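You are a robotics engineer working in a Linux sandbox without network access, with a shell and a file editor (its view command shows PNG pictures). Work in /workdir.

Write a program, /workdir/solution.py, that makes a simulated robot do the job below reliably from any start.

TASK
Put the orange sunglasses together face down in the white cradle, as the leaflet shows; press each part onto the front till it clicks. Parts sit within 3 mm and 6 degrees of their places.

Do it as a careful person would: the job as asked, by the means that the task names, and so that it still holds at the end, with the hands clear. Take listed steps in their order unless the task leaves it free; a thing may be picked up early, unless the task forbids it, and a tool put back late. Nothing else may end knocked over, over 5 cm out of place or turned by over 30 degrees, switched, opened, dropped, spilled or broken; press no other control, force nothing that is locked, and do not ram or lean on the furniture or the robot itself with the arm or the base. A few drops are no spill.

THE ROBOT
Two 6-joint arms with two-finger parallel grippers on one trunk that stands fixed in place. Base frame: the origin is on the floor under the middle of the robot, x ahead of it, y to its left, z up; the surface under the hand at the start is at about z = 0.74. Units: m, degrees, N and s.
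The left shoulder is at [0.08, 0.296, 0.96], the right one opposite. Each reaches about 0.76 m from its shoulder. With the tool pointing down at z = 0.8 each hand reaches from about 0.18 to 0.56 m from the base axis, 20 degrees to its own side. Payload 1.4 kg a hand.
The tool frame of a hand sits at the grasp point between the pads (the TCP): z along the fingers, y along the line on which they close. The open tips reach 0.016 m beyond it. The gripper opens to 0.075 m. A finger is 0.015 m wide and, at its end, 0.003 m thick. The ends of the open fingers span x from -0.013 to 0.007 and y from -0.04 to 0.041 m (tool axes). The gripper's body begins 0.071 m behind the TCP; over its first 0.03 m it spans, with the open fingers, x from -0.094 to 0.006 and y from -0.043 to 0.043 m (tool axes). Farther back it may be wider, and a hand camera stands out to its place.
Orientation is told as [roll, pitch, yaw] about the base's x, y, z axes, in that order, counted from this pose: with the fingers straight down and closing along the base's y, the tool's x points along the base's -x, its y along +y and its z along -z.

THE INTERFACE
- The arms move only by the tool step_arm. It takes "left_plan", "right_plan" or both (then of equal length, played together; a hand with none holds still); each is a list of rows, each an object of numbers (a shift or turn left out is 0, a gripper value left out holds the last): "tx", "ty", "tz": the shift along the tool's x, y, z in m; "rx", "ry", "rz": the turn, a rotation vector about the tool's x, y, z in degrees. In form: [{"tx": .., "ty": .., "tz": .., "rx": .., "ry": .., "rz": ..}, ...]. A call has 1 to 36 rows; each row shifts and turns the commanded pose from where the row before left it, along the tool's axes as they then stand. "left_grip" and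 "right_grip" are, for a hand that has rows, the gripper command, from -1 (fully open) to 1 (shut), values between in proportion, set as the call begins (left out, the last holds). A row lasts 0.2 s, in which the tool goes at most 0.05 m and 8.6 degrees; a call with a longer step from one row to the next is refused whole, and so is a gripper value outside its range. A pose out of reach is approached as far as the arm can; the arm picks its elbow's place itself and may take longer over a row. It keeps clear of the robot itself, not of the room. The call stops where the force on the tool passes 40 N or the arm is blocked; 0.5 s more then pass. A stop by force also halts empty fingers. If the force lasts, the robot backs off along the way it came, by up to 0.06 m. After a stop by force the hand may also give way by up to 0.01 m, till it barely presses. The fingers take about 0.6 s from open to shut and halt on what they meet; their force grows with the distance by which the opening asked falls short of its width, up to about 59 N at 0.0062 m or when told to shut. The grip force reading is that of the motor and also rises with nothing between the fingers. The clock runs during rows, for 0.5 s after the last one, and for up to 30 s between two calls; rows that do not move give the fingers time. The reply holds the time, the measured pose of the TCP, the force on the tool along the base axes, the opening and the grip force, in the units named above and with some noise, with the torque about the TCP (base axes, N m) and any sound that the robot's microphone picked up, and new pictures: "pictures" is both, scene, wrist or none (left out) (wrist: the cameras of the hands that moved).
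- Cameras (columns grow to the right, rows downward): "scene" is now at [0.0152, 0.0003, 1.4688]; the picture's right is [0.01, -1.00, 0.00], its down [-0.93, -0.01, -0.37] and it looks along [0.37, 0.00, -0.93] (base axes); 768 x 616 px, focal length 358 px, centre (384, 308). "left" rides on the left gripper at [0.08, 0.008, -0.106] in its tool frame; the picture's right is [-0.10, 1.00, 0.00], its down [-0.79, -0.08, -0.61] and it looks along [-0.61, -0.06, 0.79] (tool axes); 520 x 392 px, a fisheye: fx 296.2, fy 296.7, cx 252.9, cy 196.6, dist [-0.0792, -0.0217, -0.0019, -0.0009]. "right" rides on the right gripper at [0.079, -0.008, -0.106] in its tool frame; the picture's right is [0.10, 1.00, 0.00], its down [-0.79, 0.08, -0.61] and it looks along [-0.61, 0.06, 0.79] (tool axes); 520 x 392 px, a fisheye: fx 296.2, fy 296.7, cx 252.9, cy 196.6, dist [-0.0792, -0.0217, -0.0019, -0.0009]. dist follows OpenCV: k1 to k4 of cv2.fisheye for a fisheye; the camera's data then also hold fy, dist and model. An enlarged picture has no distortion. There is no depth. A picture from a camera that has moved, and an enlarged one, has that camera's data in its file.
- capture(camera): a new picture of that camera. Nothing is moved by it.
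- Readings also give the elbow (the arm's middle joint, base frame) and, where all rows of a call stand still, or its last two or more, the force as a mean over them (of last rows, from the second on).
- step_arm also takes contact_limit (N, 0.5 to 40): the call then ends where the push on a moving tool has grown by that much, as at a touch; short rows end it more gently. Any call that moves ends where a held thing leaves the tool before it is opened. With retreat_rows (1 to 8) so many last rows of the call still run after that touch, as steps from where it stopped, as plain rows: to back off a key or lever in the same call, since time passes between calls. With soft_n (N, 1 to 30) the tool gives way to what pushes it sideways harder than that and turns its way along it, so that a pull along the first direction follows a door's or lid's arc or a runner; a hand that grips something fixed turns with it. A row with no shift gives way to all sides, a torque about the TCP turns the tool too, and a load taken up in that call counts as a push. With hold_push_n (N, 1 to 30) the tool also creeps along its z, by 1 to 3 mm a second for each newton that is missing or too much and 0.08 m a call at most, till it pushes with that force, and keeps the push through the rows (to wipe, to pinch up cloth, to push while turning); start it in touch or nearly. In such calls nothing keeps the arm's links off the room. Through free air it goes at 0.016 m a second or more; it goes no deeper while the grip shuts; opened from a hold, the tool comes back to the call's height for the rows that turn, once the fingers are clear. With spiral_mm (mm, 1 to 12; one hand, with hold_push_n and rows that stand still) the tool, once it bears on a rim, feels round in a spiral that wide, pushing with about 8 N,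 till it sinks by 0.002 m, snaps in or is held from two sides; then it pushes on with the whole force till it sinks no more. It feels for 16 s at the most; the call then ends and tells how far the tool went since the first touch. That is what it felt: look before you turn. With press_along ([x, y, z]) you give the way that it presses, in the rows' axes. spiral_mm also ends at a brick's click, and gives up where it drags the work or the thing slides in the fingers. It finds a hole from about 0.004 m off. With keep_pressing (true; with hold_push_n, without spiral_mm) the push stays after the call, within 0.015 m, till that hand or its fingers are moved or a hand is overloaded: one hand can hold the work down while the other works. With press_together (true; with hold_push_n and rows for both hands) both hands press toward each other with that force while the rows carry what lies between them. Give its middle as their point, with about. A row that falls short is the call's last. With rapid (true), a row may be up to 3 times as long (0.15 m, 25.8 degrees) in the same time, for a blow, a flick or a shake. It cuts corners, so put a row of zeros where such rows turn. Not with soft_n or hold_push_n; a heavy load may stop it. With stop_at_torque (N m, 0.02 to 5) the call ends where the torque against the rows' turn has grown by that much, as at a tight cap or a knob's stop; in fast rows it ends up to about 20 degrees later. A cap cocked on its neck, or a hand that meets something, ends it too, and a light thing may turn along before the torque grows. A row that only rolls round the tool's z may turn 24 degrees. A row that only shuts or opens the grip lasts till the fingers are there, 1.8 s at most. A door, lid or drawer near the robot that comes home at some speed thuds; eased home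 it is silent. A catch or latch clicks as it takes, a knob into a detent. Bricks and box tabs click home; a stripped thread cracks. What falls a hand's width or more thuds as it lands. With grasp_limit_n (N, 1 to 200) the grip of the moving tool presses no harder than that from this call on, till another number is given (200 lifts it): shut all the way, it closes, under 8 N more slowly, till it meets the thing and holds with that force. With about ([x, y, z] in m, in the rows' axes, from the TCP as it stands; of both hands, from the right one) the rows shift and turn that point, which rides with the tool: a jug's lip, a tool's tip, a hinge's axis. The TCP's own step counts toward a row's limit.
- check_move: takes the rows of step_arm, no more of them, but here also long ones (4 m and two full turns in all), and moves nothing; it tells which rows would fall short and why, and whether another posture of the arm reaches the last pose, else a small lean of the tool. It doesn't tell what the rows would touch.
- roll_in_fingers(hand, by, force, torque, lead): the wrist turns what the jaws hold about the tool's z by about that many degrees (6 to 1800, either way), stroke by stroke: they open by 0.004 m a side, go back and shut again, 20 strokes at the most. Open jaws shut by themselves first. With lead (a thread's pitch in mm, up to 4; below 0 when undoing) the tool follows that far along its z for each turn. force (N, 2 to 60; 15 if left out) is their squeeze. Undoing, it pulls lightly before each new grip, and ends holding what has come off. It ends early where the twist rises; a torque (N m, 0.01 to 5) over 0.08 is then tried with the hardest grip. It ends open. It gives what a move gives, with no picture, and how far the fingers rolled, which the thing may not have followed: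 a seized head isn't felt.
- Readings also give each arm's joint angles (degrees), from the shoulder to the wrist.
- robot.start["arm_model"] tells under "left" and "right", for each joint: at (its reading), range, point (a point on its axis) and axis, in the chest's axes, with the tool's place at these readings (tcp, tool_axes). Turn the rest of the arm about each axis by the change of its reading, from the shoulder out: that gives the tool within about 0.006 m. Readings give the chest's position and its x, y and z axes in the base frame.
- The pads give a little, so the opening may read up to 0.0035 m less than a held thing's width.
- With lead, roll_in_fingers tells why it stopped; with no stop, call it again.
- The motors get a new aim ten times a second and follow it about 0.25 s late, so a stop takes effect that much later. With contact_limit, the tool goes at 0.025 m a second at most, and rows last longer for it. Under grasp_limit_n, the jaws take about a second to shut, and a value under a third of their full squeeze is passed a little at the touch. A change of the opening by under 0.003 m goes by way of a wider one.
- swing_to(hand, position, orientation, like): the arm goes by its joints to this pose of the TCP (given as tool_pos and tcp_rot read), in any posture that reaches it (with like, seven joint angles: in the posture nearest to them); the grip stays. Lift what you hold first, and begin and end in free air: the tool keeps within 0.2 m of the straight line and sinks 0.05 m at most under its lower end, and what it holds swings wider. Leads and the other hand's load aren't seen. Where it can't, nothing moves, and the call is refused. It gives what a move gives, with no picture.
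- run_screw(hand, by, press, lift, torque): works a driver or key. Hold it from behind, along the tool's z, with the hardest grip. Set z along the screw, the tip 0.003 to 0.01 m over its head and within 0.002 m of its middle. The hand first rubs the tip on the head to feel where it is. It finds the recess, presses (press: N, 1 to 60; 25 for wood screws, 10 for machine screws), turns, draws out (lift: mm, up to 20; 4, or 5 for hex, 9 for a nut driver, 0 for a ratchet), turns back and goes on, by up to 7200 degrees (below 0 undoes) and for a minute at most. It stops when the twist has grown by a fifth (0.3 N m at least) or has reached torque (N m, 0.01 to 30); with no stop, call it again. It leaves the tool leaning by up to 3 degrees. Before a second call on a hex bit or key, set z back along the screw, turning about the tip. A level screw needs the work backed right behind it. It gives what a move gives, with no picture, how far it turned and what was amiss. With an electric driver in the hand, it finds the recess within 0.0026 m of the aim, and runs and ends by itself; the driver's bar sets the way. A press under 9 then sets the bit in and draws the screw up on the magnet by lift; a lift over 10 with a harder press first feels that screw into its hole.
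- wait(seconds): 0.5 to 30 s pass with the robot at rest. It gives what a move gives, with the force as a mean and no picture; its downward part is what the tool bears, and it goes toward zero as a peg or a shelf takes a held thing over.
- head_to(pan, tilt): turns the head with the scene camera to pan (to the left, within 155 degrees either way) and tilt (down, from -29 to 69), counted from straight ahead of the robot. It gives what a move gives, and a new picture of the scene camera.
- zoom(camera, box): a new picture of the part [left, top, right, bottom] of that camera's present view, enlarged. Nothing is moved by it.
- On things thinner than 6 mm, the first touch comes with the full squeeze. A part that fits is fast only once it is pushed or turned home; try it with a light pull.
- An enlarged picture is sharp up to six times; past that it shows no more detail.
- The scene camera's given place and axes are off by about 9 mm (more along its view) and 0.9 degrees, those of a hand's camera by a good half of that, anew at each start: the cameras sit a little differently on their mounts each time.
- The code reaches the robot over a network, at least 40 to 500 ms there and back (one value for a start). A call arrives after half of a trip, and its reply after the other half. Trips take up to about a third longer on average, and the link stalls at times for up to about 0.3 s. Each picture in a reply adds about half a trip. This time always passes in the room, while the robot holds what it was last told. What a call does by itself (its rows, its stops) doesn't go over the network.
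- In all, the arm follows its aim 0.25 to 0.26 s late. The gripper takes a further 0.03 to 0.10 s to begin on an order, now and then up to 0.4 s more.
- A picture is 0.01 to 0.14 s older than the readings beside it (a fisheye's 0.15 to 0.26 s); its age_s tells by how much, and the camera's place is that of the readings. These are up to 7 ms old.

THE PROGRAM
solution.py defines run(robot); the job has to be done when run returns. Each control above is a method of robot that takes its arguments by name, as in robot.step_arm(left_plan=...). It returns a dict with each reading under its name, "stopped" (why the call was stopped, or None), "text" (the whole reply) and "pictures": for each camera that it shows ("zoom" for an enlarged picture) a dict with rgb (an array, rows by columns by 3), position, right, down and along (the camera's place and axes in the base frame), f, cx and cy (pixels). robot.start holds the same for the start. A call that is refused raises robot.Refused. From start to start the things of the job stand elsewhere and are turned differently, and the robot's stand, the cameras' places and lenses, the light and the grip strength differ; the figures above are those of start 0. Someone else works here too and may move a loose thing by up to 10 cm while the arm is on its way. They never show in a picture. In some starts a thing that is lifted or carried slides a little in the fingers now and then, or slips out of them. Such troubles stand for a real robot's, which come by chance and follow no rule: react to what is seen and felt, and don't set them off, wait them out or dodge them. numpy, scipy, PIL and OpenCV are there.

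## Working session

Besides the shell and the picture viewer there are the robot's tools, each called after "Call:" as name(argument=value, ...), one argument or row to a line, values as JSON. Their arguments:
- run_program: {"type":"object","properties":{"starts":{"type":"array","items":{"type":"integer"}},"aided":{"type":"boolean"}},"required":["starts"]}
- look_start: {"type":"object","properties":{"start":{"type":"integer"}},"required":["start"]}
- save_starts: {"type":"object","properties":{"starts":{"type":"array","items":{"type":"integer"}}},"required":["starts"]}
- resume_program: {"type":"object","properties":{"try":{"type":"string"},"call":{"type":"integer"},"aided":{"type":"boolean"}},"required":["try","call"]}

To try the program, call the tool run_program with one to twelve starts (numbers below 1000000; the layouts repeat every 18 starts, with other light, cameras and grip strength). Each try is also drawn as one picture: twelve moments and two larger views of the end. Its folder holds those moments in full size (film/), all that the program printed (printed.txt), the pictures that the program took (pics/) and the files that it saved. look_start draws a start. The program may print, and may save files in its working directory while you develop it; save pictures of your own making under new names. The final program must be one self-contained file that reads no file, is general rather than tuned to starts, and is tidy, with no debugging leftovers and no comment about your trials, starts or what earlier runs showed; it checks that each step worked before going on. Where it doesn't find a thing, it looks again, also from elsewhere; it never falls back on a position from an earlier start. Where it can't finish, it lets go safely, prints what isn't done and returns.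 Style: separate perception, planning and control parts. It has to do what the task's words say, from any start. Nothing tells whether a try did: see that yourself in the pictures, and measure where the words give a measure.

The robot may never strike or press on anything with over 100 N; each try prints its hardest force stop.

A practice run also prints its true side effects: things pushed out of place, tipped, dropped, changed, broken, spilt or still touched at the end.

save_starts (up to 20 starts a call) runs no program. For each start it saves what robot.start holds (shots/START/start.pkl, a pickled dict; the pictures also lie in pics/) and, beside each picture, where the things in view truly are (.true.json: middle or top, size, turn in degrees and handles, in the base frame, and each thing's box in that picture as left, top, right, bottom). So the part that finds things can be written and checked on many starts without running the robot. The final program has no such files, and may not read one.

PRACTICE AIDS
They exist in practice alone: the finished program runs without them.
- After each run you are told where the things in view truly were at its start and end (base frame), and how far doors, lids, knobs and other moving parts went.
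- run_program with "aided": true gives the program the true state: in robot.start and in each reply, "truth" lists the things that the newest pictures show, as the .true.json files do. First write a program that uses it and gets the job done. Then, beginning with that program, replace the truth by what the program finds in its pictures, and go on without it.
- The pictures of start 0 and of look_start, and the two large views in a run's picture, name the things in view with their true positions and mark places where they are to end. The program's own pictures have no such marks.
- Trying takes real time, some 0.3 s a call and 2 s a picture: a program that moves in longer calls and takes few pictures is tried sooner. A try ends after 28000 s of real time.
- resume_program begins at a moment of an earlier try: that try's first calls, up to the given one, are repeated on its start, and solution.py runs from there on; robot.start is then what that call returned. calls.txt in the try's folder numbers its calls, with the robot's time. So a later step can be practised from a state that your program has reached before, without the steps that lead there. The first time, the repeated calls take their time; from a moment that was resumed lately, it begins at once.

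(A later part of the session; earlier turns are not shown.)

```bash
cd /workdir; cat src/45_plan.py src/50_hand.py
```

```text
# ======================================================================================
# Planning: grips and routes
# ======================================================================================

DOWN = pose([[0, -1, 0], [-1, 0, 0], [0, 0, -1]])  # the tool over a part, its camera toward the part's -y
FINGER_CORNER = np.array([0.007, 0.0, 0.016])  # the lowest corner of a leaning fingertip
CAMERA = np.array([0.08, 0.0, -0.106])  # roughly, in the tool's frame
CLUTTER_Z = TABLE_Z + 0.04  # all but the temples and the leaflet lie under this height
LIFT, HIGH_LIFT = 0.028, 0.11
FULL_OPENING = 0.0752
STOP_COST = 18.0  # of setting a part down to grip it anew, in degrees of strain


class Step:
    """A part to put in (lengths given in millimetres).

    It has a seat on the front, a depth by which it goes in, a height at which it hangs free of
    all, and a move from its seat (as seen from the hand) after which it would stand on something
    firm, with the leeway that it has there.
    """

    def __init__(self, kind, seat, depth, hover, beside=None, leeway=1.5):
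        self.kind, self.seat, self.beside = kind, shift(*np.array(seat) * MM), beside
        self.depth, self.hover, self.leeway = depth * MM, hover * MM, leeway * MM
        self.name = {1: "right ", 0: "", -1: "left "}[np.sign(seat[0])] + kind.name


STEPS = [Step(FRONT, (0, 0, 0), WALL_Z, 7, turn("z", 5)),
         *[Step(LENS, (side * LENS_X, 0, LEDGE_Z), FACE_Z - LEDGE_Z, 14) for side in SIDES],
         Step(PAD, (0, 11.5, FACE_Z), PEG, 11, shift(0.004)),
         Step(BAR, (0, 26, FACE_Z), PEG, 16, shift(0, 0.007)),
         *[Step(TEMPLE, (-side * 67.5, 15, SOCKET_Z), TANG, 14, shift(-side * 0.005, -0.034, (WALL_Z - SOCKET_Z) * MM), 3)
           for side in SIDES]]


class Grip:
    """A way to hold a part: the tool's pose in the part's frame, and the openings (given in millimetres).

    The fingers lean away from the hand's camera, and may roll to one side. Not every grip leaves
    room to put the part in its seat; the others serve to fetch it.
    """

    def __init__(self, heading, lean, forward, height, width=0, clearance=0, roll=0, fits_seat=True, reach=45, slant=0):
        self.heading, self.lean, self.slant = heading, lean, slant + max(lean, -2 * lean) + 2 * abs(roll)
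        self.fits_seat, self.reach = fits_seat and not roll and lean >= 0, reach * MM
        height += abs(roll) / 8 + max(0, -lean) / 5
        self.width, self.opening = width * MM, (width + 2 * clearance) * MM
        self.tool = (turn("z", heading) @ shift(0, forward * MM, height * MM) @ DOWN
                     @ turn("x", roll) @ turn("y", -lean) @ shift(*-FINGER_CORNER))
        self.standoff = self.tool @ shift(z=-self.reach)

    def is_like(self, other):
        return (self.heading, self.width) == (other.heading, other.width)


def grips_of(kind, lean):
    """The grips on a kind of part at one lean."""
    sin, cos = np.sin(np.radians(lean)), np.cos(np.radians(lean))
    rolls = (0,) if lean % 10 else (0, 12, -12)
    if kind is FRONT and 0 <= lean <= 25:  # by the bridge, through the rims
        return [Grip(heading, lean, 0.15 * lean - 7, 0.7, 21.5, 6) for heading in (0, 180)]
    if kind is LENS and lean <= 25:  # by its long edges, or by its ends
        return ([Grip(heading, lean, 0.1 * lean - 7.5, 1.2, 40.7, 6) for heading in (90, -90)]
                + [Grip(heading, lean, 0.1 * lean - 7.5, 1.2, 51.7, 6, fits_seat=False) for heading in (0, 180)])
    if kind is PAD and lean <= 40:  # by its body, short of the legs, or by the ends of these
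        return ([Grip(0, lean, 9 * sin / cos - 4, 4.3, 12.9, 7, roll) for roll in rolls]
                + [Grip(180, lean, min(0.36 * lean - 13.5, -7), 4.3, 12.9, 8, roll) for roll in rolls]
                + [Grip(heading, lean, 7 * sin / cos + forward, 3.5, 21.6, 6, 0, False, slant=12)
                   for heading, forward in ((0, -25.5), (180, 11.5)) if lean >= 0])
    if kind is BAR and lean <= 40:  # beside its middle, where the nose pad leaves room, or by an end
        return ([Grip(heading, lean, 9 + 9.5 * sin / cos, 3.5, 9, 7) for heading in (90, -90)]
                + [Grip(heading, lean, -26, 3.5, 9, 7, roll, False) for heading in (90, -90) for roll in rolls]
                + [Grip(heading, lean, 28, 3.5, 9, 7, 0, False) for heading in (90, -90) if lean <= 10])
    if kind is TEMPLE and lean >= 10:  # as low as its hook allows
        return [Grip(0, lean, 8 * sin - 7 * cos, 74 - 7 * sin - 8 * cos, 5, 13, reach=85)]
    return []


class Load:
    """A part in the fingers: its pose in the tool's frame, how it was taken, and the opening that holds it."""

    def __init__(self, kind, place, grip, width):
        self.kind, self.place, self.grip, self.width = kind, place, grip, width
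        self.gauged = False  # whether a touch has shown how far it reaches out of the fingers
        self.slid = 0.0  # how far a temple has seemed to slide up since it was gripped or gauged

    def squared(self):
        """The pose with the part's flat sides laid against the pads."""
        if self.kind in (FRONT, LENS):
            return self.place
        ideal, pinch = inverse(self.grip.tool), self.grip.tool @ shift(*FINGER_CORNER)
        off = to_twist(shift(*-FINGER_CORNER) @ self.place @ pinch) * [1, 0, 1, 0, 1, 0]
        return shift(*FINGER_CORNER) @ from_twist(off) @ shift(*-FINGER_CORNER) @ ideal

    def slack(self, slide, swivel):
        """How the part may move, along and about its own axes: flat sides keep lying against the pads."""
        if self.kind in (FRONT, LENS):
            return np.r_[slide, swivel, swivel, 0.05]
        if self.kind is TEMPLE:  # a swivel looks like a slide, and is told from it by touch
            return np.array([0.001, 0.0002, 0.002, 0.002, 0.015, 0.005])
        across = np.abs(self.grip.tool[:3, 1]) > 0.7
        return np.r_[np.where(across, 0.001, slide), np.where(across, swivel, [0.015, 0.015, 0.03])]

    def raise_foot(self, rise, camera):
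        """Corrects the pose along a camera's ray, so that the part rises.

        As far as that takes back a seeming slide, the part has swivelled between the pads instead.
        """
        ray = unit(self.place[:3, 3] - camera[:3, 3])
        ray /= ray @ self.place[:3, 2]
        swivel = np.median([0, rise, -self.slid]) * (ray @ self.place[:3, 1]) / self.grip.tool[2, 3]
        self.place, self.slid = shift(*ray * rise) @ self.place @ turn("x", np.degrees(swivel)), 0.0

    def box(self):
        points = apply(self.place, self.kind.whole.points)
        return np.array([points.min(0), points.max(0)])


def hand_boxes(opening):
    """Boxes round the fingertips, the fingers, the body, the wrist and the camera (tool frame)."""
    half = opening / 2
    return [np.array(box) for box in (
        [[-0.015, -half - 0.005, 0.005], [0.008, half + 0.005, 0.016]],
        [[-0.035, -half - 0.010, -0.015], [0.008, half + 0.010, 0.005]],
        [[-0.054, -half - 0.018, -0.035], [0.008, half + 0.018, -0.015]],
        [[-0.075, -half - 0.027, -0.065], [0.008, half + 0.027, -0.035]],
        [[-0.096, -0.046, -0.280], [0.012, 0.046, -0.065]],
        [[0.012, -0.025, -0.135], [0.105, 0.025, -0.088]])]


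def corners_at(tools, boxes):
    """For each pose of the tool, where the corners of its boxes are."""
    corners = np.array([[x, y, z] for box in boxes for x in box[:, 0] for y in box[:, 1] for z in box[:, 2]])
    return corners @ tools[:, :3, :3].transpose(0, 2, 1) + tools[:, None, :3, 3]


def leaflet_points(foot):
    across, up = np.meshgrid(np.linspace(-0.5, 0.5, 22), np.linspace(0, 1, 15))
    points = np.stack([across * LEAFLET_WIDTH, up * LEAFLET_DEPTH / 2, up * LEAFLET_HEIGHT], -1)
    return apply(foot, points.reshape(-1, 3))


def gap_to(obstacles, tools, boxes):
    """For each pose of the tool, the least distance from its boxes to the obstacles' points."""
    gaps = np.ones(len(tools))
    if len(obstacles):
        local = ((obstacles[None] - tools[:, None, :3, 3]) @ tools[:, :3, :3]).astype(np.float32)
        for low, high in np.float32(boxes):
            outside = np.maximum(np.maximum(low - local, local - high), 0)
            gaps = np.minimum(gaps, np.sqrt(np.einsum("tpc,tpc->tp", outside, outside).min(1)))
    return gaps


def gap_to_body(chain, angles, boxes):
    """For each posture, how far the boxes keep off the plate that the arms stand on, and off the shoulders."""
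    x, y, z = np.moveaxis(corners_at(chain.forward(angles, as_read=True)[0], boxes), -1, 0)
    plate = np.maximum(x - 0.168, z - 0.848)
    shoulder = np.hypot(np.maximum(x - 0.08, 0), np.abs(y) - 0.296) - 0.056 + 0.25 * np.abs(z - 0.965)
    return np.minimum(plate, np.maximum(shoulder, z - 1.04)).min(1)


def is_blinded(tools):
    """For each pose of the tool, whether the top of that plate lies between its camera and its fingertips."""
    sight = np.linspace(CAMERA, [0.025, 0, 0.03], 12)
    x, _, z = np.moveaxis(corners_at(tools, np.stack([sight, sight], 1)), -1, 0)
    return np.any((x < 0.172) & (z < 0.882), 1)


def height_to_spare(tools, boxes):
    """How far the boxes keep over the low things, but for a cone round each end of the way."""
    paths = corners_at(tools, boxes)
    floor = np.full(paths.shape[:2], CLUTTER_Z + 0.012)
    for end in (paths[0], paths[-1]):
        away = np.linalg.norm(paths[..., :2] - end[:, :2], axis=2)
        floor = np.minimum(floor, end[:, 2] - 0.003 + 1.2 * np.maximum(away - 0.015, 0))
    return (paths[..., 2] - floor).min()


def between(postures, step):
    """Postures along straight lines through the given ones, at most step degrees apart."""
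    legs = [np.linspace(a, b, int(np.abs(b - a).max() / step) + 2)[1:] for a, b in zip(postures, postures[1:])]
    return np.vstack([postures[0], *legs])


def plan_route(chain, start, goal, boxes, obstacles):
    """The lowest way from one posture to another that keeps clear of everything, or None."""
    def detour(part, shoulder, elbow):
        return np.clip(start + part * (goal - start) + [0, -shoulder, elbow, shoulder - elbow, 0, 0], *chain.limits)

    routes = [[start, goal]] + [[start, detour(ease, shoulder, elbow), detour(1 - ease, shoulder, elbow), goal]
                                for shoulder, elbow in DETOURS for ease in (0.15, 0.0)]
    ends = gap_to(obstacles, chain.forward([start, goal])[0], boxes)
    for wanted in (0.03, 0.012):
        for route in routes:
            postures = between(route, 2.0)
            tools = chain.forward(postures)[0]
            from_ends = np.linalg.norm(tools[:, None, :3, 3] - tools[[0, -1], :3, 3], axis=2)
            needed = np.minimum(wanted, (0.7 * ends + 0.3 * from_ends).min(1))
            if (height_to_spare(tools, boxes) >= 0 and np.all(gap_to(obstacles, tools, boxes) >= needed)
                    and np.all((gap_to_body(chain, postures, boxes) > 0) | (from_ends.min(1) < 0.02))):
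                return route
    return None


DETOURS = sorted(((shoulder, elbow) for shoulder in (2, 5, 8, 12, 18, 26, 36, 48) for elbow in (-12, 0, 10, 22, 36, 52)),
                 key=lambda item: item[0] + 0.3 * abs(item[1] - 0.5 * item[0]))


def strain_of(chain, tools, opening, obstacles):
    """How awkward each pose of the tool is for the arm, in degrees; infinite where it won't do.

    A nearly straight elbow counts as awkward, as the arm then stops less exactly.
    """
    flat = tools.reshape(-1, 4, 4)
    angles, reached = chain.solve(flat)
    spare = np.minimum(angles - chain.limits[0], chain.limits[1] - angles).min(1)
    strain = np.maximum(0, 8 - spare) + 0.7 * np.maximum(0, EASY_ELBOW_BEND - angles[:, 2]) + 100 * is_blinded(flat)
    boxes = hand_boxes(opening)
    if reached.any():
        body = gap_to_body(chain, angles[reached], boxes)
        strain[reached] += 8 * np.maximum(0, 15 - body / MM)
        reached[reached] = (gap_to(obstacles, flat[reached], boxes) > 0.01) & (body > 0)
    return np.where(reached, strain, np.inf).reshape(tools.shape[:-2])


def crowding(clutter, tools, openings):
    """For each pose of the tool, how deep the low things reach into the wedge of its fingers or its line of sight."""
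    local = (clutter - tools[..., None, :3, 3]) @ tools[..., :3, :3]
    x, y, z = np.moveaxis(local, -1, 0)
    back = FINGER_CORNER[2] - z
    depths = [back, 0.007 - x, 0.73 * (x + 0.004 + 0.94 * back), openings[:, None] / 2 + 0.003 + 0.27 * back - np.abs(y)]
    off_sight = np.linalg.norm(np.cross(local - [0, 0, 0.01], unit(CAMERA - [0, 0, 0.01])), axis=-1)
    return np.max(np.maximum(np.min(depths, 0) + 0.003, (0.005 - off_sight) / 2), -1, initial=0)


class Transfer:
    """A hand and a grip that take a part from its source to its seat, or to a stop on the way."""

    def __init__(self, hand, grip, source, stop, cost):
        self.hand, self.grip, self.source, self.stop, self.cost = hand, grip, source, stop, cost


def easiest_transfer(hands, kind, source, seat, stops, obstacles, clutter, failed):
    """The first of the easiest series of up to three transfers, or None. What has failed there is shunned."""
    grips = [grip for lean in range(-15, 60, 5) for grip in grips_of(kind, lean)]
    flips = [turn("z", flip) for flip in range(0, 360, kind.period)]
    places = np.array([[place @ flip for flip in flips] for place in (source, seat, *stops)])
    tools = places[:, :, None] @ np.array([grip.tool for grip in grips])
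    tools = np.stack([tools, raised(tools, LIFT), tools @ shift(z=-grips[0].reach)])
    strains = np.array([strain_of(hand.chain, tools, grips[0].opening, obstacles).max(0) for hand in hands])
    strains += [0.5 * grip.slant for grip in grips]  # by hand, place, flip and grip
    crowded = crowding(clutter, tools[0, 0], np.array([grip.opening for grip in grips]))
    strains[:, 0] += np.minimum(crowded / MM * 8, 100)
    failed = [tried for tried in failed if np.linalg.norm((tried.source - source)[:3, 3]) < 0.015]
    strains[:, 0] += [[[60 * sum(tried.hand is hand and tried.grip.is_like(grip) for tried in failed)
                        for grip in grips]] for hand in hands]
    strains[:, 1] = np.where([grip.fits_seat for grip in grips], 2.5 * strains[:, 1], np.inf)
    costs = 0.4 * (strains.min(2)[:, :, None] + strains[:, None, :, 0])  # by hand, from, to and grip
    legs = costs.min((0, 3))
    onward = legs[:, 1] + STOP_COST
    onward = np.minimum(onward, (legs + onward).min(1) + STOP_COST)
    onward[:2] = np.inf, 0
    totals = costs[:, 0] + onward[:, None]
    hand, stop, grip = np.unravel_index(np.argmin(totals), totals.shape)
    if not np.isfinite(totals.min()):
        return None
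    return Transfer(hands[hand], grips[grip], places[0, np.argmin(strains[hand, 0, :, grip])],
                    None if stop == 1 else places[stop, 0], totals.min())


def plan_transfer(hands, kind, source, seat, spots, obstacles, clutter, failed):
    """The way to take a part to its seat: directly if that is easy, else by a free spot of the table."""
    direct = easiest_transfer(hands, kind, source, seat, [], obstacles, clutter, failed)
    if direct and direct.cost < STOP_COST + 5 or kind is TEMPLE:
        return direct
    stops = [shift(*spot) @ turn("z", yaw) @ shift(*-kind.shape.middle[:2])
             for spot in spots for yaw in range(0, kind.period, 30)]
    return easiest_transfer(hands, kind, source, seat, stops, obstacles, clutter, failed)


def plan_viewpoint(chain, point, obstacles, headings=(0, 25, -25, 50, -50, 90, -90)):
    """A pose of the tool from which its camera sees a point past the open fingertips, or None."""
    outward = point[:2] - chain.points[0, :2]
    bearing = np.degrees(np.arctan2(outward[1], outward[0]))
    tools = np.array([shift(*point) @ turn("z", bearing - 90 + heading) @ DOWN @ turn("y", -lean) @ shift(-0.01, 0, -back)
                      for lean in range(0, 45, 10) for back in (0.085, 0.135, 0.185) for heading in headings])
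    usable = strain_of(chain, tools, FULL_OPENING + 0.03, obstacles) < 100
    return tools[np.argmax(usable)] if usable.any() else None


def plan_touch(hands, front, opening, obstacles):
    """The hand and the pose of its tool that most easily set a fingertip on each lens, or None."""
    grips = [Grip(0, lean, -5, LEDGE_Z + 4) for lean in range(0, 45, 5)]
    tools = np.array([front @ grip.tool for grip in grips])
    strains = np.array([strain_of(hand.chain, np.stack([tools, raised(tools, HIGH_LIFT)]), opening, obstacles).max(0)
                        for hand in hands]) + [0.5 * grip.slant for grip in grips]
    hand, grip = np.unravel_index(np.argmin(strains), strains.shape)
    return (hands[hand], tools[grip]) if np.isfinite(strains.min()) else None

# ======================================================================================
# Control: one arm with its gripper
# ======================================================================================

STILL = {"tz": 0.0}
SWING = np.array([1.4, 0, 0, 0, 1.4, 1.4])  # takes up the play and friction of the joints that a lift leaves alone
TOUCH_LAG, TOUCH_FORCE = 0.002, 6.0  # a tool that trails its aim so far, or bears so much, rests on something


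class Trouble(Exception):
    """A step did not work out; the job looks again and retries."""


class Unseen(Trouble):
    """The cradle was not made out in a picture."""


class Link:
    """Passes calls on to the robot, and counts the parts that it hears click in and pop out."""

    def __init__(self, robot):
        self.robot, self.start, self.clicks, self.pops = robot, robot.start, 0, 0

    @property
    def fastened(self):
        return self.clicks - self.pops

    def __getattr__(self, name):
        def call(**arguments):
            try:
                reply = getattr(self.robot, name)(**arguments)
            except self.robot.Refused as refusal:
                raise Trouble(f"{name} was refused: {refusal}") from refusal
            heard = " ".join(line for line in reply["text"].splitlines() if line.startswith("heard"))
            self.clicks += heard.count("snap") + heard.count("click")
            self.pops += heard.count("pop")
            if 'pop' in heard: note('POP')
            return reply

        return call


def row_between(start, end):
    step = inverse(start) @ end
    return dict(zip(("tx", "ty", "tz", "rx", "ry", "rz"),
                    map(float, np.r_[step[:3, 3], np.degrees(rotation_vector(step))])))


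def rows_between(start, end, step):
    """Rows along a straight line, each at most step metres long."""
    twist = to_twist(inverse(start) @ end)
    count = int(max(np.linalg.norm(twist[:3]) / step, np.linalg.norm(twist[3:]) / (3 * step))) + 1
    places = [start @ from_twist(twist * part) for part in np.linspace(0, 1, count + 1)]
    return [row_between(a, b) for a, b in zip(places, places[1:])]


class Hand:
    """Moves one tool. Poses are true ones, as far as the chain's errors are known."""

    def __init__(self, robot, side):
        self.robot, self.side = robot, side
        self.chain = Chain(robot.start, side)
        self.reply = robot.start
        self.eye = Eye(robot, self)
        self.load = None
        self.bound_for = None  # after a descent, where the tool would read if nothing held it back

    def reading(self, name):
        return self.reply[f"{self.side}_{name}"]

    @property
    def angles(self):
        return np.array(self.reading("joint angles"))[JOINTS]

    @property
    def opening(self):
        return self.reading("opening")

    @property
    def read_tool(self):
        rotation = Rotation.from_euler("xyz", self.reading("tcp_rot"), degrees=True).as_matrix()
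        return pose(rotation @ np.diag([-1.0, 1.0, -1.0]), self.reading("tool_pos"))

    @property
    def tool(self):
        return self.chain.correction(self.angles) @ self.read_tool

    @property
    def tip_height(self):
        half = self.opening / 2 + 0.002
        return apply(self.tool, [[x, y, 0.016] for x in (-0.004, 0.007) for y in (-half, half)])[:, 2].min()

    @property
    def origin(self):
        """The pose, as read, from which the next rows count."""
        return self.read_tool if self.bound_for is None else self.bound_for

    @property
    def lag(self):
        return self.read_tool[2, 3] - self.origin[2, 3]

    def as_read(self, goal):
        return inverse(self.chain.correction(self.chain.solve(goal)[0])) @ goal

    def play(self, rows, opening=None, **options):
        """Runs rows; it is trouble if the robot stops them or the load gets lost."""
        if opening is not None:
            options[f"{self.side}_grip"] = float(np.clip(1 - 2 * opening / FULL_OPENING, -1, 1))
        if any(row is not STILL for row in rows):
            self.bound_for = None
        for first in range(0, len(rows), 36):
            self.reply = self.robot.step_arm(**{f"{self.side}_plan": rows[first:first + 36]}, **options)
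            if self.load and self.opening < max(self.load.width - 0.003, 0.4 * self.load.width):
                lost, self.load = self.load, None
                raise Trouble(f"the {lost.kind.name} slipped out of the fingers")
            if "out of reach" in self.reply["text"]:
                raise Trouble(f"the {self.side} hand fell short")
            if self.reply["stopped"]:
                raise Trouble(f"the {self.side} hand was stopped: {self.reply['stopped']}")

    def follow(self, route, opening=None):
        """Goes through postures."""
        tools = self.chain.forward(between(route, 3.5), as_read=True)[0]
        rows = [row for a, b in zip(tools, tools[1:]) for row in rows_between(a, b, 0.045)]
        self.play(rows + [STILL] * 2, opening)

    def glide(self, goal, step=0.008):
        """Goes along a straight line."""
        self.play(rows_between(self.origin, self.as_read(goal), step) + [STILL] * 2)

    def swoop(self, aim, run_up, way=UP, step=0.004):
        """Comes in on a pose briskly and from the same side in every joint, so that friction repeats."""
        top = shift(*way * run_up) @ aim
        angles = self.chain.solve(top)[0]
        here, aside = self.chain.forward(np.vstack([angles, angles + SWING]), as_read=True)[0]
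        start, top, end = self.origin, self.as_read(top), self.as_read(aim)
        aside = top @ inverse(here) @ aside
        out = shift(*way * max(0.0, way @ (top - start)[:3, 3])) @ start
        self.play(rows_between(start, out, 0.012) + rows_between(out, aside, 0.02) + [STILL]
                  + rows_between(aside, top, 0.02) + [STILL]
                  + rows_between(top, end, step) + [STILL] * 2)
        short = (self.read_tool - end)[2, 3]
        if short > TOUCH_LAG and self.reading("ft_force")[2] > TOUCH_FORCE:
            self.bound_for = raised(self.read_tool, -short)

    def aim_for(self, goal, gain):
        """A pose that makes up for that part of the present miss of a goal."""
        return self.tool @ from_twist(gain * to_twist(inverse(self.tool) @ goal))

    def is_at(self, goal, sideways=0.0016, in_height=0.0016):
        miss = (self.tool - goal)[:3, 3]
        return np.linalg.norm(miss[:2]) < sideways and abs(miss[2]) < in_height

    def settle(self, goal):
        """Comes down on a goal till the readings agree with it."""
        for gain in (1.0, 1.0, 0.7, 0.6):
            self.swoop(self.aim_for(goal, gain), 0.014)
            if self.is_at(goal):
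                break

    def push(self, motion):
        """Goes on by a small motion in the base frame. What holds the tool back is pressed the harder for it."""
        start = self.origin
        sent = self.chain.correction(self.angles) @ start
        end = self.as_read(motion @ sent) @ inverse(self.as_read(sent)) @ start
        self.play(rows_between(start, end, 0.0025) + [STILL] * 2)
        self.bound_for = end

    def descend(self, distance):
        self.push(shift(z=-distance))

    def land(self, gap):
        """Goes down till it rests on what is thought to lie so far below; tells whether it does."""
        for distance in [gap + 0.0035] + [0.0025] * 6:
            self.descend(distance)
            note('land', round(self.lag * 1e3, 1), self.reading('ft_force'))
            if self.lag > TOUCH_LAG:
                return True
        return False

    def press(self, force, travel):
        """Presses down ever harder till something clicks, or the force or the travel is used up; tells which."""
        floor, clicks = self.read_tool[2, 3] - travel, self.robot.clicks
        while (self.robot.clicks == clicks and self.reading("ft_force")[2] < force and self.lag < force / 1200
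               and self.read_tool[2, 3] > floor):
            self.descend(0.004)
            note('press', round(self.lag * 1e3, 1), self.reading('ft_force'), self.robot.clicks - clicks)
        return self.robot.clicks > clicks

    def shut(self, force):
        self.play([STILL] * 8, 0.0, grasp_limit_n=force)

    def open_to(self, opening):
        self.play([STILL] * 4, opening)

    def release(self):
        """Takes the pressure off, lets go of the load and draws back."""
        if self.lag > TOUCH_LAG:
            self.glide(self.tool)
        load, self.load = self.load, None
        self.open_to(load.width + (0.02 if load.kind is TEMPLE else 0.007))
        self.glide(self.tool @ shift(z=-load.grip.reach) if load.kind is TEMPLE else raised(self.tool, LIFT))
```

```bash
cd /workdir; python3 dev/brief.py 040 2>&1 | cut -c1-420
```

```text
##### 040_start1005
 [32 f15] front left 10 0 7 : sssL(-0.,0.2,0.1)  3x(1.2,0.1,6.7) 1x(1.3,0.,2.) G-0.0 1x(-0.3,-0.2,4.5) D1.5 1x(-0.8,-0.4,0.9) front ['-0.6', '-0.2'] 
 [64 f40] right lens left 0 -90 0 : sssL(-0.6,0.,1.3)  7x(0.6,0.7,5.1) D2.3 F4! H0.7 
 [107 f89] left lens left 0 -90 0 : sssssL(0.7,-0.,1.2)  3x(-0.2,0.,2.8) D2.3 F4 P10! H1.2 
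 [146 f124] nose pad right 15 0 14 : s** [150 f126] the nose pad is not where it was 
 [156 f127] nose pad right 20 0 14 : ssS1.4 ssL(0.2,0.2,0.7) L(-0.,0.2,-1.4) 2x(-0.6,0.2,10.9) 1x(-1.3,1.1,3.2) G2.6 2x(0.2,-0.5,8.6) D0.7! H0.1 
 [193 f163] brow bar left 0 -90 2 : ssssL(-0.,-0.,0.5)  3x(-0.2,0.9,9.4) 1x(-0.7,0.6,4.4) G1.4 3x(0.1,0.2,7.5) D0.9 1x(-0.1,-0.1,0.4) H2.3 check [-0.7 -0.8 -0.2] True ** [239 f220] the temple is out of reach ** [242 f226] the temple is out of reach 
 [245 f228] left temple right 40 0 28 : ssssL(-0.5,0.8,-0.3)  2x(0.5,1.3,14.)  1x(0.9,1.7,9.5) G-0.5  8x(-1.3,-0.,10.6) D0.7 1x(0.3,0.5,3.3) P2 P5! H1.2 
 [301 f303] right temple right 10 0 16 : ssssL(-0.8,-0.,-0.3)  2x(0.,0.6,13.7)  1x(1.4,-1.3,10.3) G-1.3  2x(0.2,0.5,11.2) D-0.8 1x(-0.7,-0.9,2.3) P5! H0.6 check [ 0.2 -0.5 -0.5] True 
##### 040_start1057
 [33 f15] front left 15 0 10 : sssL(-0.1,0.2,1.)  3x(-1.2,-1.2,7.3) 1x(0.4,0.3,2.5) G-0.5 3x(0.,0.2,4.4) D0.4 1x(0.4,0.9,-0.2) front ['-0.6', '-0.2'] 
 [70 f44] right lens left 25 -90 18 : sssL(1.5,0.,0.7)  4x(0.7,-0.1,5.6) D1.6 F4 P10! H0.7 
 [109 f81] left lens left 10 -90 7 : sssL(-0.3,-0.1,-0.4)  4x(0.3,0.,3.5) D0.4 F2 P7! H0.7 
 [148 f118] nose pad right 15 0 11 : ssS-1.0 ssL(0.1,1.4,0.8)  2x(0.5,0.3,12.2) 1x(0.8,-0.1,4.2) G1.6 5x(-0.7,0.1,9.2) D4.9 1x(-0.3,-0.4,5.8) L(0.1,-0.5,-0.3) 2x(-0.2,0.2,9.2) 1x(1.,-1.5,3.7) G2.1 3x(-0.2,-0.,8.8) D0.5! H0.0 
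 [208 f196] brow bar right 35 -90 50 (316.0,0.0,740.0 yaw 60.0: sssL(1.,0.,1.9) 
 [228 f200] brow bar right 25 90 18 : sssL(-0.7,0.1,1.1) L(0.,0.1,0.5) 3x(0.6,0.4,8.8) 1x(0.2,1.,6.2) G-0.4 3x(0.3,0.3,7.8) D0.3! H0.5 check [0.4 1.1 0.3] True 
 [267 f248] left temple right 35 0 24 : ssssL(0.4,0.5,-1.9)  2x(0.5,1.1,15.4) L(1.9,0.4,-7.2) 1x(0.1,8.8,9.4) G-0.4  5x(-0.3,-0.1,11.7) D1.7 1x(0.9,2.5,4.) P1 P5 P8 P15 P16 P19 1x(-1.3,3.7,0.4) ssssP8! H1.3 
 [336 f335] right temple right 15 0 10 : ssssL(-0.2,0.8,-1.2)  2x(0.,0.8,15.7)  1x(0.8,-0.2,7.3) G1.7  2x(0.,0.2,12.6) D-0.3 1x(-1.,1.3,2.1) P6 P10 P16 P20 P25 1x(-1.,1.4,-1.6) sssssP7 P11 P17 P21 P25 ssssP8 P13 P19 P22 P26 H1.5 check [-0.1 -0.9 -0.1] True 
##### 040_start83
 [33 f15] front left 5 0 5 : sssssL(-0.1,-1.1,1.1)  2x(-0.6,0.6,8.3) 1x(-0.2,0.4,2.) G-0.0 4x(-0.7,-0.3,4.9) D1.1 1x(-1.,-0.3,0.5) front ['-0.7', '-0.'] 
 [73 f46] right lens left 0 -90 0 : sssssL(0.5,0.,1.8)  3x(-0.,0.5,3.6) D3.3 F3! H0.8 
 [112 f81] left lens left 0 -90 0 : sssL(-0.4,-0.1,1.1)  5x(0.1,0.2,4.2) D2.1 F3! H1.3 
 [154 f122] nose pad left 15 180 24 (338.4,-67.2,740.0 yaw 120.0: ssS-0.8 ssL(-0.,0.2,-0.3) 
 [176 f127] nose pad left 0 0 0 : ssS2.0 ssL(-0.1,0.6,-0.)  2x(0.6,-0.,10.5) 1x(0.3,-0.7,4.7) G1.1 4x(-0.2,0.3,7.4) D1.0! H0.2 
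 [217 f171] brow bar left 0 -90 0 : ** [219 f176] the brow bar is not where it was 
 [225 f177] brow bar left 0 -90 7 : sssL(-0.4,-0.,1.5)  3x(-0.9,-0.4,10.4) 1x(-0.9,-0.1,4.4) G1.4 4x(-0.3,0.1,8.8) D1.0! H0.3 check [-0.9  0.6  0.2] True 
 [266 f229] left temple left 35 0 26 : sssssL(0.5,3.9,0.6)  2x(0.7,-0.4,11.7)  1x(1.1,1.3,7.3) G1.7  2x(0.4,0.4,12.6) D0.2 1x(0.8,0.7,2.8) P5! H1.7 
 [310 f286] right temple right 20 0 14 : ssssL(-0.5,-1.,0.9)  2x(1.,0.6,14.2)  1x(0.7,0.9,10.9) G-1.9  6x(0.7,-0.5,11.8) D3.7 1x(0.6,-0.3,7.1)  2x(0.4,-0.,10.7) D4.3 1x(1.2,-1.,7.4)  8x(-0.9,0.5,12.) D0.2 1x(-0.3,0.4,3.) P2 P10! H1.7 check [0.7 0.3 0.4] True 
##### 040_start84
 [34 f15] front left 0 0 0 : sssL(-0.1,-0.1,0.4)  2x(-0.9,-0.7,7.2) 1x(-1.1,-0.6,2.) G-0.0 7x(0.2,0.2,5.6) D0.2 1x(-0.1,0.3,-0.5) front ['-0.1', '0.'] 
 [76 f50] right lens left 0 -90 0 : sssL(0.5,0.,-0.5)  4x(0.6,0.,4.8) D1.2 F3 P11! H0.7 
 [114 f85] left lens left 0 -90 0 : sssL(0.1,-0.,0.6)  5x(-0.2,0.2,3.7) D1.3 F4 P9! H1.3 
 [155 f126] nose pad left 10 0 35 (290.4,-92.0,740.0 yaw -90.0: ssS1.5 sssL(-0.7,1.5,-0.4) ** [170 f134] the nose pad doesn't sit in the fingers as it should 
 [181 f135] nose pad right 0 180 45 (232.0,57.6,740.0 yaw 180.0: ssS1.2 ssL(-2.9,-3.3,1.8) ** [194 f142] the nose pad doesn't sit in the fingers as it should 
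 [206 f143] nose pad left 20 0 67 (463.2,61.6,740.0 yaw -30.0: ssS1.4 ssL(-0.3,3.9,-3.3) 
 [230 f150] nose pad left 0 0 0 : ssS-3.2 ssL(0.1,2.4,-2.4)  1x(0.3,-0.8,13.5) 1x(0.6,-1.6,1.4) G4.4 3x(-0.4,-0.4,8.3) D0.8! H0.3 
 [269 f188] brow bar right 10 90 7 : sssL(-2.,0.,0.7)  3x(0.1,1.1,9.6) 1x(0.3,1.1,4.4) G1.4 5x(-0.1,0.,8.2) D0.7! H2.9 check [ 0.4 -0.9 -0.2] True 
 [313 f244] left temple right 30 0 22 : sssL(0.2,-2.5,0.7)  2x(-0.,0.6,14.4)  1x(0.8,0.4,11.1) G-2.1  3x(-0.2,-0.2,11.6) D0.0 1x(0.2,0.,2.6) P5! H1.7 
 [354 f297] right temple right 10 0 7 : sssL(-0.4,-0.4,-0.3)  2x(-0.5,-0.5,14.6)  1x(-0.2,-0.8,11.) G-2.0  2x(-0.3,0.1,12.4) D4.1 1x(0.4,-0.8,7.3)  2x(0.4,-0.1,12.3) D3.8 1x(0.4,-0.6,7.2)  2x(0.1,0.5,12.1) D3.9 1x(1.4,-0.,7.2)  3x(-0.1,-0.6,11.) D3.9 1x(0.5,-2.7,7.3)  1x(-0.5,0.3,17.8)  1x(0.5,-0.2,9.) G0.0  2x(0.5,-0.3,12.3) D3.6 1x(1.,-0.6,7.2)  2x(0.2,-0.,11.1) D4.0 1x(1.8,-1.,7.4)  2x(0.5,-0.2,13.6) D-0.7 1x(-1.6
##### 040_start87
 [32 f15] front left 10 0 7 : sssL(-0.1,0.2,0.9)  2x(1.1,-0.6,6.4) 1x(0.8,-1.1,2.1) G-0.1 4x(0.1,-0.2,4.9) D0.9 1x(-0.1,0.5,-0.1) front ['-0.', '0.1'] 
 [70 f44] right lens left 0 -90 0 : sssL(0.5,-0.1,0.9)  4x(0.5,-0.4,4.5) D1.7 F3! H0.4 
 [106 f79] left lens left 0 -90 0 : sssL(0.5,-0.,0.1)  4x(-0.4,0.2,4.4) D0.8 F2 P8! H1.0 
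 [143 f116] nose pad right 15 0 13 : ssS-0.7 ssL(0.1,2.9,0.9)  2x(1.1,0.8,10.9) 1x(0.7,1.2,3.8) G2.0 1x(-0.2,-0.2,8.3) D1.6 1x(-0.5,0.,1.5) F2 P10! H0.1 
 [187 f156] brow bar left 0 -90 3 : sssL(-0.1,0.,0.4)  2x(0.9,0.1,11.2) 1x(-1.,-2.,4.) G1.8 2x(-0.2,0.3,7.4) D1.1 1x(-0.4,0.1,0.6) F5! H2.9 check [-0.7 -1.  -0.1] True 
 [231 f204] left temple right 40 0 28 : ssssL(-0.1,-1.5,-1.8)  2x(-2.2,-1.2,16.)  1x(-1.9,-1.,9.5) G-0.5  7x(-0.7,-0.8,11.2) D3.8 1x(-0.5,-0.5,7.3)  5x(-0.4,-0.1,10.6) D1.4 1x(0.3,0.4,3.) P1! H1.3 
 [297 f300] right temple right 10 0 15 : ssssL(0.1,-0.7,-2.1)  2x(-0.3,-0.6,13.7)  1x(0.4,-1.1,9.6) G-0.6  8x(-0.8,-0.,14.1) D-2.2 1x(-0.6,-0.4,0.7) P2! H1.7 check [ 0.9 -0.9 -0.3] True 
```

```bash
cd /workdir; grep -n -B6 -A8 "out of reach" runs/040_start1005/log.txt | cut -c1-260; ls runs/040_start1005 runs/040_start1005/pics | head -40; cat dev/fits.py dev/hook.py
```

```text
122-[227 f201 p101] down 0.9 [-2.0, 0.6, 3.1] clicks 0 elbow 58.7
123-[228 f205 p102] look [-0.1 -0.1  0.4 -0.5 -0.1 -0. ] 0.92 [ 0.1 -0.4 -0.3  0.2  0.1 -0.1] 0.97 0.93 [-1.   0.5 -0.3] 3.1 TOUCH
124-[233 f210 p104] locate 0.58 122 (431.6,52.5,774.3 yaw -89.0 tilt 0.6)
125-[233 f210 p104] home 2.3
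126-[235 f214 p105] check [-0.7 -0.8 -0.2] True
127-[239 f220 p108] found ['(524.6,-167.1,760.0 yaw -73.0 tilt 0.0)', '(174.3,535.2,761.9 yaw -0.5 tilt 12.0)']
128:[239 f220 p108] TROUBLE the temple is out of reach
129-[242 f226 p111] found ['(524.6,-167.1,760.0 yaw -73.0 tilt 0.0)', '(174.4,543.8,761.9 yaw 0.2 tilt 12.1)']
130:[242 f226 p111] TROUBLE the temple is out of reach
131-[245 f228 p114] found ['(526.3,-167.4,760.0 yaw -72.4 tilt 0.0)', '(507.7,-110.2,760.0 yaw -72.6 tilt 0.0)']
132-[245 f228 p114] == left temple right lean 40 heading 0 cost 28 False
133-[247 f232 p115] rehearse 0.99 [ 0.7  2.2  0.6  0.7  0.2 -0.1] 1.0 1.0
134-[249 f234 p116] locate 1.0 295 (500.9,-112.6,757.6 yaw -72.1 tilt 0.0)
135-[249 f234 p116] seen [ -2.2   2.  -82.    1.2  -0.3   1.6]
136-[252 f236 p117] locate 0.99 292 (500.5,-112.3,756.7 yaw -71.8 tilt 0.0)
137-[252 f236 p117] seen [  0.3  -0.9 -85.1   0.5  -0.1   0.4]
138-[254 f238 p118] locate 1.0 249 (502.5,-112.0,756.5 yaw -71.4 tilt 0.0)
runs/040_start1005:
calls.txt
film
film.png
fit_000.jpg
fit_001.jpg
fit_002.jpg
fit_003.jpg
fit_004.jpg
fit_005.jpg
fit_006.jpg
fit_007.jpg
fit_008.jpg
fit_009.jpg
fit_010.jpg
fit_011.jpg
fit_012.jpg
fit_013.jpg
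fit_014.jpg
fit_015.jpg
fit_016.jpg
fit_017.jpg
fit_018.jpg
fit_019.jpg
fit_020.jpg
fit_021.jpg
fit_022.jpg
fit_023.jpg
fit_024.jpg
fit_025.jpg
fit_026.jpg
fit_027.jpg
fit_028.jpg
fit_029.jpg
fit_030.jpg
fit_031.jpg
fit_032.jpg
fit_033.jpg
fit_034.jpg
fit_035.jpg
import sys,glob
from PIL import Image
d=glob.glob(f'/workdir/runs/{sys.argv[1]}*')[0];h=int(sys.argv[2]);W=1560
ims=[Image.open(f'{d}/fit_{int(a):03d}.jpg' if a.isdigit() else sorted(glob.glob(f'{d}/pics/*.png'),key=lambda f:int(f.split('/')[-1].split('_')[0]))[3:][int(a[1:])]).convert('RGB') for a in sys.argv[3:]]
ims=[i.resize((i.width*h//i.height,h),Image.LANCZOS) for i in ims]
x=y=0;pos=[]
for i in ims:
    if x+i.width>W:x=0;y+=h
    pos.append((x,y));x+=i.width
o=Image.new('RGB',(max(p[0]+i.width for p,i in zip(pos,ims)),y+h))
for p,i in zip(pos,ims):o.paste(i,p)
o.save('/workdir/pics/t1.png')

# ---------------------------------------------------------------- development only
import pickle as _pk, time as _tm, traceback as _tb
from PIL import Image as _Im
_FITS=[];_N=[0];_T0=[0]
def tw(M): return np.round(to_twist(M)*[1e3,1e3,1e3,57.3,57.3,57.3],1)
def pw(M): return f"({M[0,3]*1e3:.1f},{M[1,3]*1e3:.1f},{M[2,3]*1e3:.1f} yaw {yaw_of(M):.1f} tilt {tilt_of(M):.1f})"
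class _Proxy:
    def __init__(s,r): s._r=r;s.start=r.start;s.Refused=r.Refused;s.truth=r.start.get('truth');s.log=open('trace.txt','w')
    def __getattr__(s,n):
        f=getattr(s._r,n)
        def g(**k):
            r=f(**k);_N[0]+=1
            for c,p in (r.get('pictures') or {}).items(): p['tag']=f'p{_T0[0]}';_T0[0]+=1
            if r.get('truth'): s.truth=r['truth']
            if n not in('zoom','capture','head_to','check_move'):
                sd='left' if 'left_plan' in k else 'right'
                extra=[l for l in r['text'].split('\n') if not l.startswith(('left_','right_','time_s','chest','head','truth','left joints','right joints'))]
                print(_N[0],n,sd,{a:(len(b) if a.endswith('plan') else np.round(b,2).tolist()) for a,b in k.items()},'t',r['time_s'],r.get(sd+'_tool_pos'),r.get(sd+'_ft_force'),r.get(sd+'_opening'),r.get(sd+'_grip_force'),r['stopped'],extra,file=s.log,flush=True)
            return r
        return g
_vi=View.__init__
def _vinit(s,p,*a): _vi(s,p,*a);s.gain=a[0] if a else None;s.tag=p.get('tag','000')
View.__init__=_vinit
_refine=refine;_acquire=acquire;_depth=[0]
def _record(sights,fit,prior,slack):
    ims=[]
    for v in {id(x[1]):x[1] for x in sights}.values():
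        im=np.clip(v.rgb,0,255).astype(np.uint8).copy()
        for sh,vv,h in sights:
            if vv is v:
                px,_=v.project_edges(*sh.contour_points(fit.place,sh.contour(v,fit.place,h)))
                for u in px: cv2.circle(im,tuple(np.round(u*8).astype(int)),6,(0,255,255),-1,cv2.LINE_AA,3)
        cv2.putText(im,f'{len(_FITS)} {v.tag} {fit.support:.2f} {fit.count} {np.round(getattr(fit,"swells",np.zeros(1))*1e3,2)}',(4,24),0,.8,(255,255,0),2);ims.append(im)
    w=sum(i.shape[1] for i in ims);out=np.zeros((max(i.shape[0] for i in ims),w,3),np.uint8);x=0
    for i in ims: out[:i.shape[0],x:x+i.shape[1]]=i;x+=i.shape[1]
    _Im.fromarray(out).save(f'fit_{len(_FITS):03d}.jpg',quality=88)
    _FITS.append(dict(tags=[x[1].tag for x in sights],tones=[x[0].tone for x in sights],gain=[x[1].gain for x in sights],place=fit.place,prior=prior,slack=slack,swells=getattr(fit,"swells",None),support=fit.support,count=fit.count,hidden=[None if x[2] is None else np.packbits(x[2]>0) for x in sights]))
def refine(sights,place,prior,slack,*a,**k):
    f=_refine(sights,place,prior,slack,*a,**k)
    if not _depth[0]:_record(sights,f,prior,slack)
    return f
def acquire(sights,place,span,yaws,slack,*a,**k):
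    _depth[0]+=1
    try: f=_acquire(sights,place,span,yaws,slack,*a,**k)
    finally:_depth[0]-=1
    _record(sights,f,place,slack);return f
_run=run
def run(robot):
    try: _run(_Proxy(robot))
    except Exception: print(_tb.format_exc());_b.print(_tb.format_exc()[-200:])
    finally: _pk.dump(_FITS,open('fits.pkl','wb'))
    if robot.start.get('truth'):
        for t in robot.head_to(pan=0,tilt=57)['truth']:
            if t['name'] in('frame front','sun lens','nose pad','brow bar','temple arm'): print('END',t['name'],t['centre'],t['yaw'],t['tilt'])
import builtins as _b
_LOG=[]
def print(*a,file=None,**k):
    if not _LOG:_LOG.append(open("log.txt","w"))
    _b.print(*a,file=file or _LOG[0],flush=True)
def note(*a):
    if a[0] is None: a[1].swells=a[2];return
    print(f'[{_N[0]} f{len(_FITS)-1} p{_T0[0]-1}]',*a)
```

```bash
cd /workdir; python3 dev/fits.py 040_start1005 400 p106 219 220 p109 226 126 && echo ok
```

```text
ok
```

View /workdir/pics/t1.png

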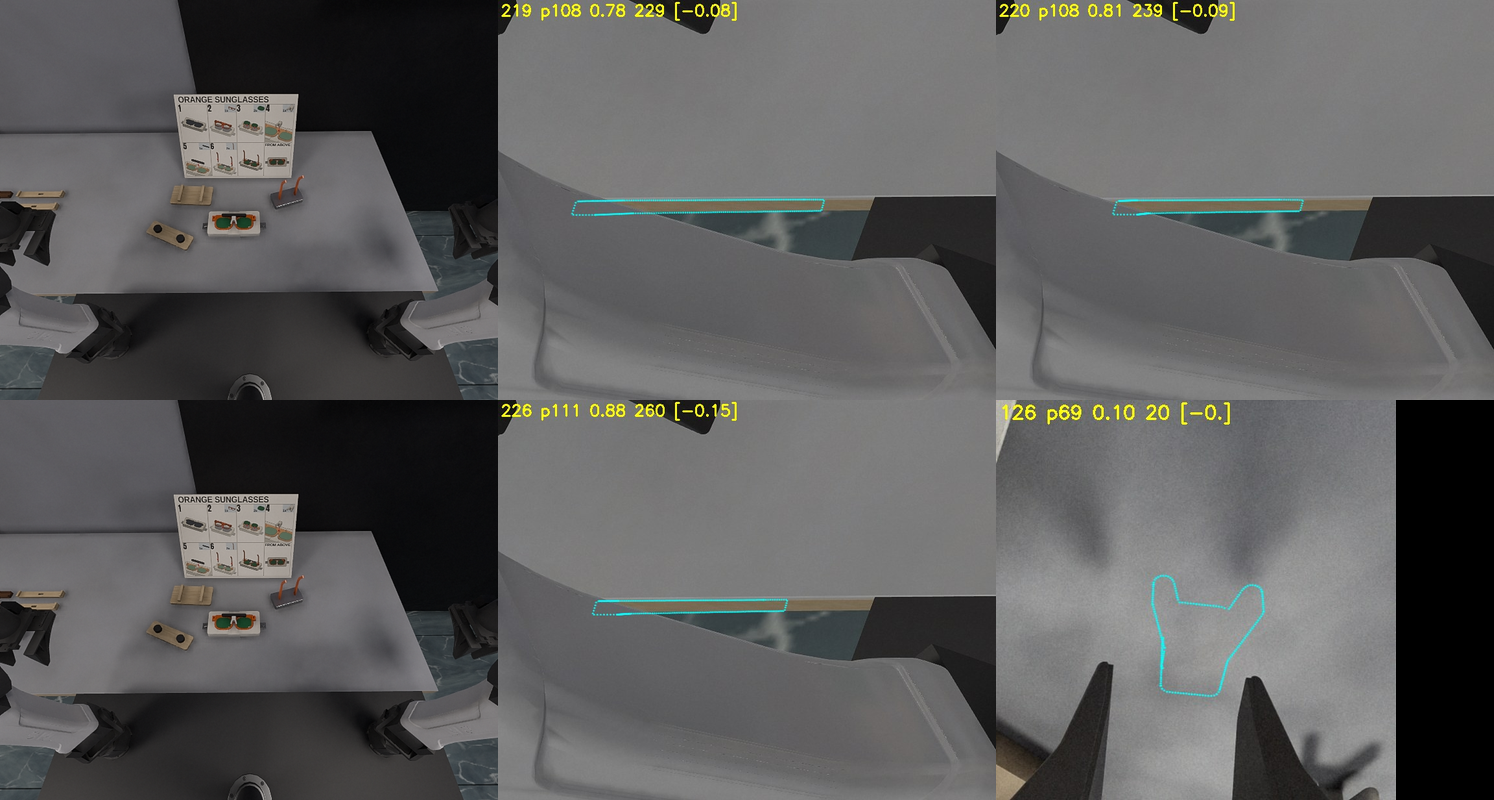

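```bash
cd /workdir; cat dev/lib.py; cat dev/ed.py; ls dev; ls shots | wc -l
```

```text
import sys,pickle,json,glob,os
for f in sorted(glob.glob('/workdir/src/[0-8]*.py')): exec(compile(open(f).read(),f,'exec'))
from PIL import Image
sys.path.insert(0,'/workdir/dev');from sheet import sheet
def flat(c,yaw): return shift(*c)@turn('z',yaw)
def load(path,gain=None):
    j=json.load(open(path[:-4]+'.json'));j['rgb']=np.array(Image.open(path).convert('RGB'));return View(j,gain)
def overlay(view,shape,place,hidden=None,im=None,col=(0,255,255),up=1):
    if im is None: im=cv2.resize(np.clip(view.rgb,0,255).astype(np.uint8),None,fx=up,fy=up,interpolation=cv2.INTER_CUBIC)
    ch=shape.contour(view,place,hidden);px,_=view.project_edges(*shape.contour_points(place,ch))
    for u in (px+.5)*up-.5: cv2.circle(im,tuple(np.round(u*8).astype(int)),5,col,-1,cv2.LINE_AA,3)
    return im
def truth(s): return json.load(open(glob.glob(f'/workdir/shots/{s}/pics/*scene.true.json')[0]))['things']
def start(s): return pickle.load(open(f'/workdir/shots/{s}/start.pkl','rb'))
def tw(M): return np.round(to_twist(M)*[1e3,1e3,1e3,57.3,57.3,57.3],1)
def pics(run):
    d=glob.glob(f'/workdir/runs/{run}*')[0]
    return sorted(glob.glob(f'{d}/pics/*.png'),key=lambda f:int(f.split('/')[-1].split('_')[0]))[3:]
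def fits(run): return pickle.load(open(glob.glob(f'/workdir/runs/{run}*')[0]+'/fits.pkl','rb'))
def mask_of(f,i,v): return None if f['hidden'][i] is None else np.unpackbits(f['hidden'][i])[:v.size[0]*v.size[1]].reshape(v.size[::-1])
def note(*a):
    if a[0] is None: a[1].swells=a[2]
def sub(f,a,b,n=1):
    f=f if '/' in f else [g for g in __import__('glob').glob('/workdir/src/*.py') if f in g][0]
    s=open(f).read();assert s.count(a)>=1,(f,a[:80]);open(f,'w').write(s.replace(a,b) if n==0 else s.replace(a,b,n))
def block(f,start,end,new):
    """replaces from the text start up to (not including) the text end"""
    f=f if '/' in f else [g for g in __import__('glob').glob('/workdir/src/*.py') if f in g][0]
    s=open(f).read();i=s.index(start);j=len(s) if end is None else s.index(end,i+1);open(f,'w').write(s[:i]+new+s[j:])
an1.py
an2.py
an3.py
an4.py
an5.py
an6.py
bar.pkl
base0.py
brief.py
col.py
cradle.pkl
cradles.pkl
crop.py
cut.py
ed.py
exp1.py
exp2.py
exp3.py
exp4.py
fit2.py
fit3.py
fit4.py
fit_front.py
fits.py
front.pkl
hook.py
lens.pkl
lib.py
models.py
pad.pkl
plans.py
reach.py
reach2.py
rect.py
sheet.py
show.sh
sink.py
src_017
src_023
src_025
src_027
src_030
src_035
src_040
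t10.py
t11.py
t12.py
t13.py
t14.py
t15.py
t16.py
t17.py
t18.py
t2.py
t20.py
t21.py
t22.py
t23.py
t24.py
t25.py
t3.py
t4.py
t5.py
t6.py
t7.py
t8.py
t9.py
t_scene.py
temple.pkl
x_askew.py
x_body.py
78
```

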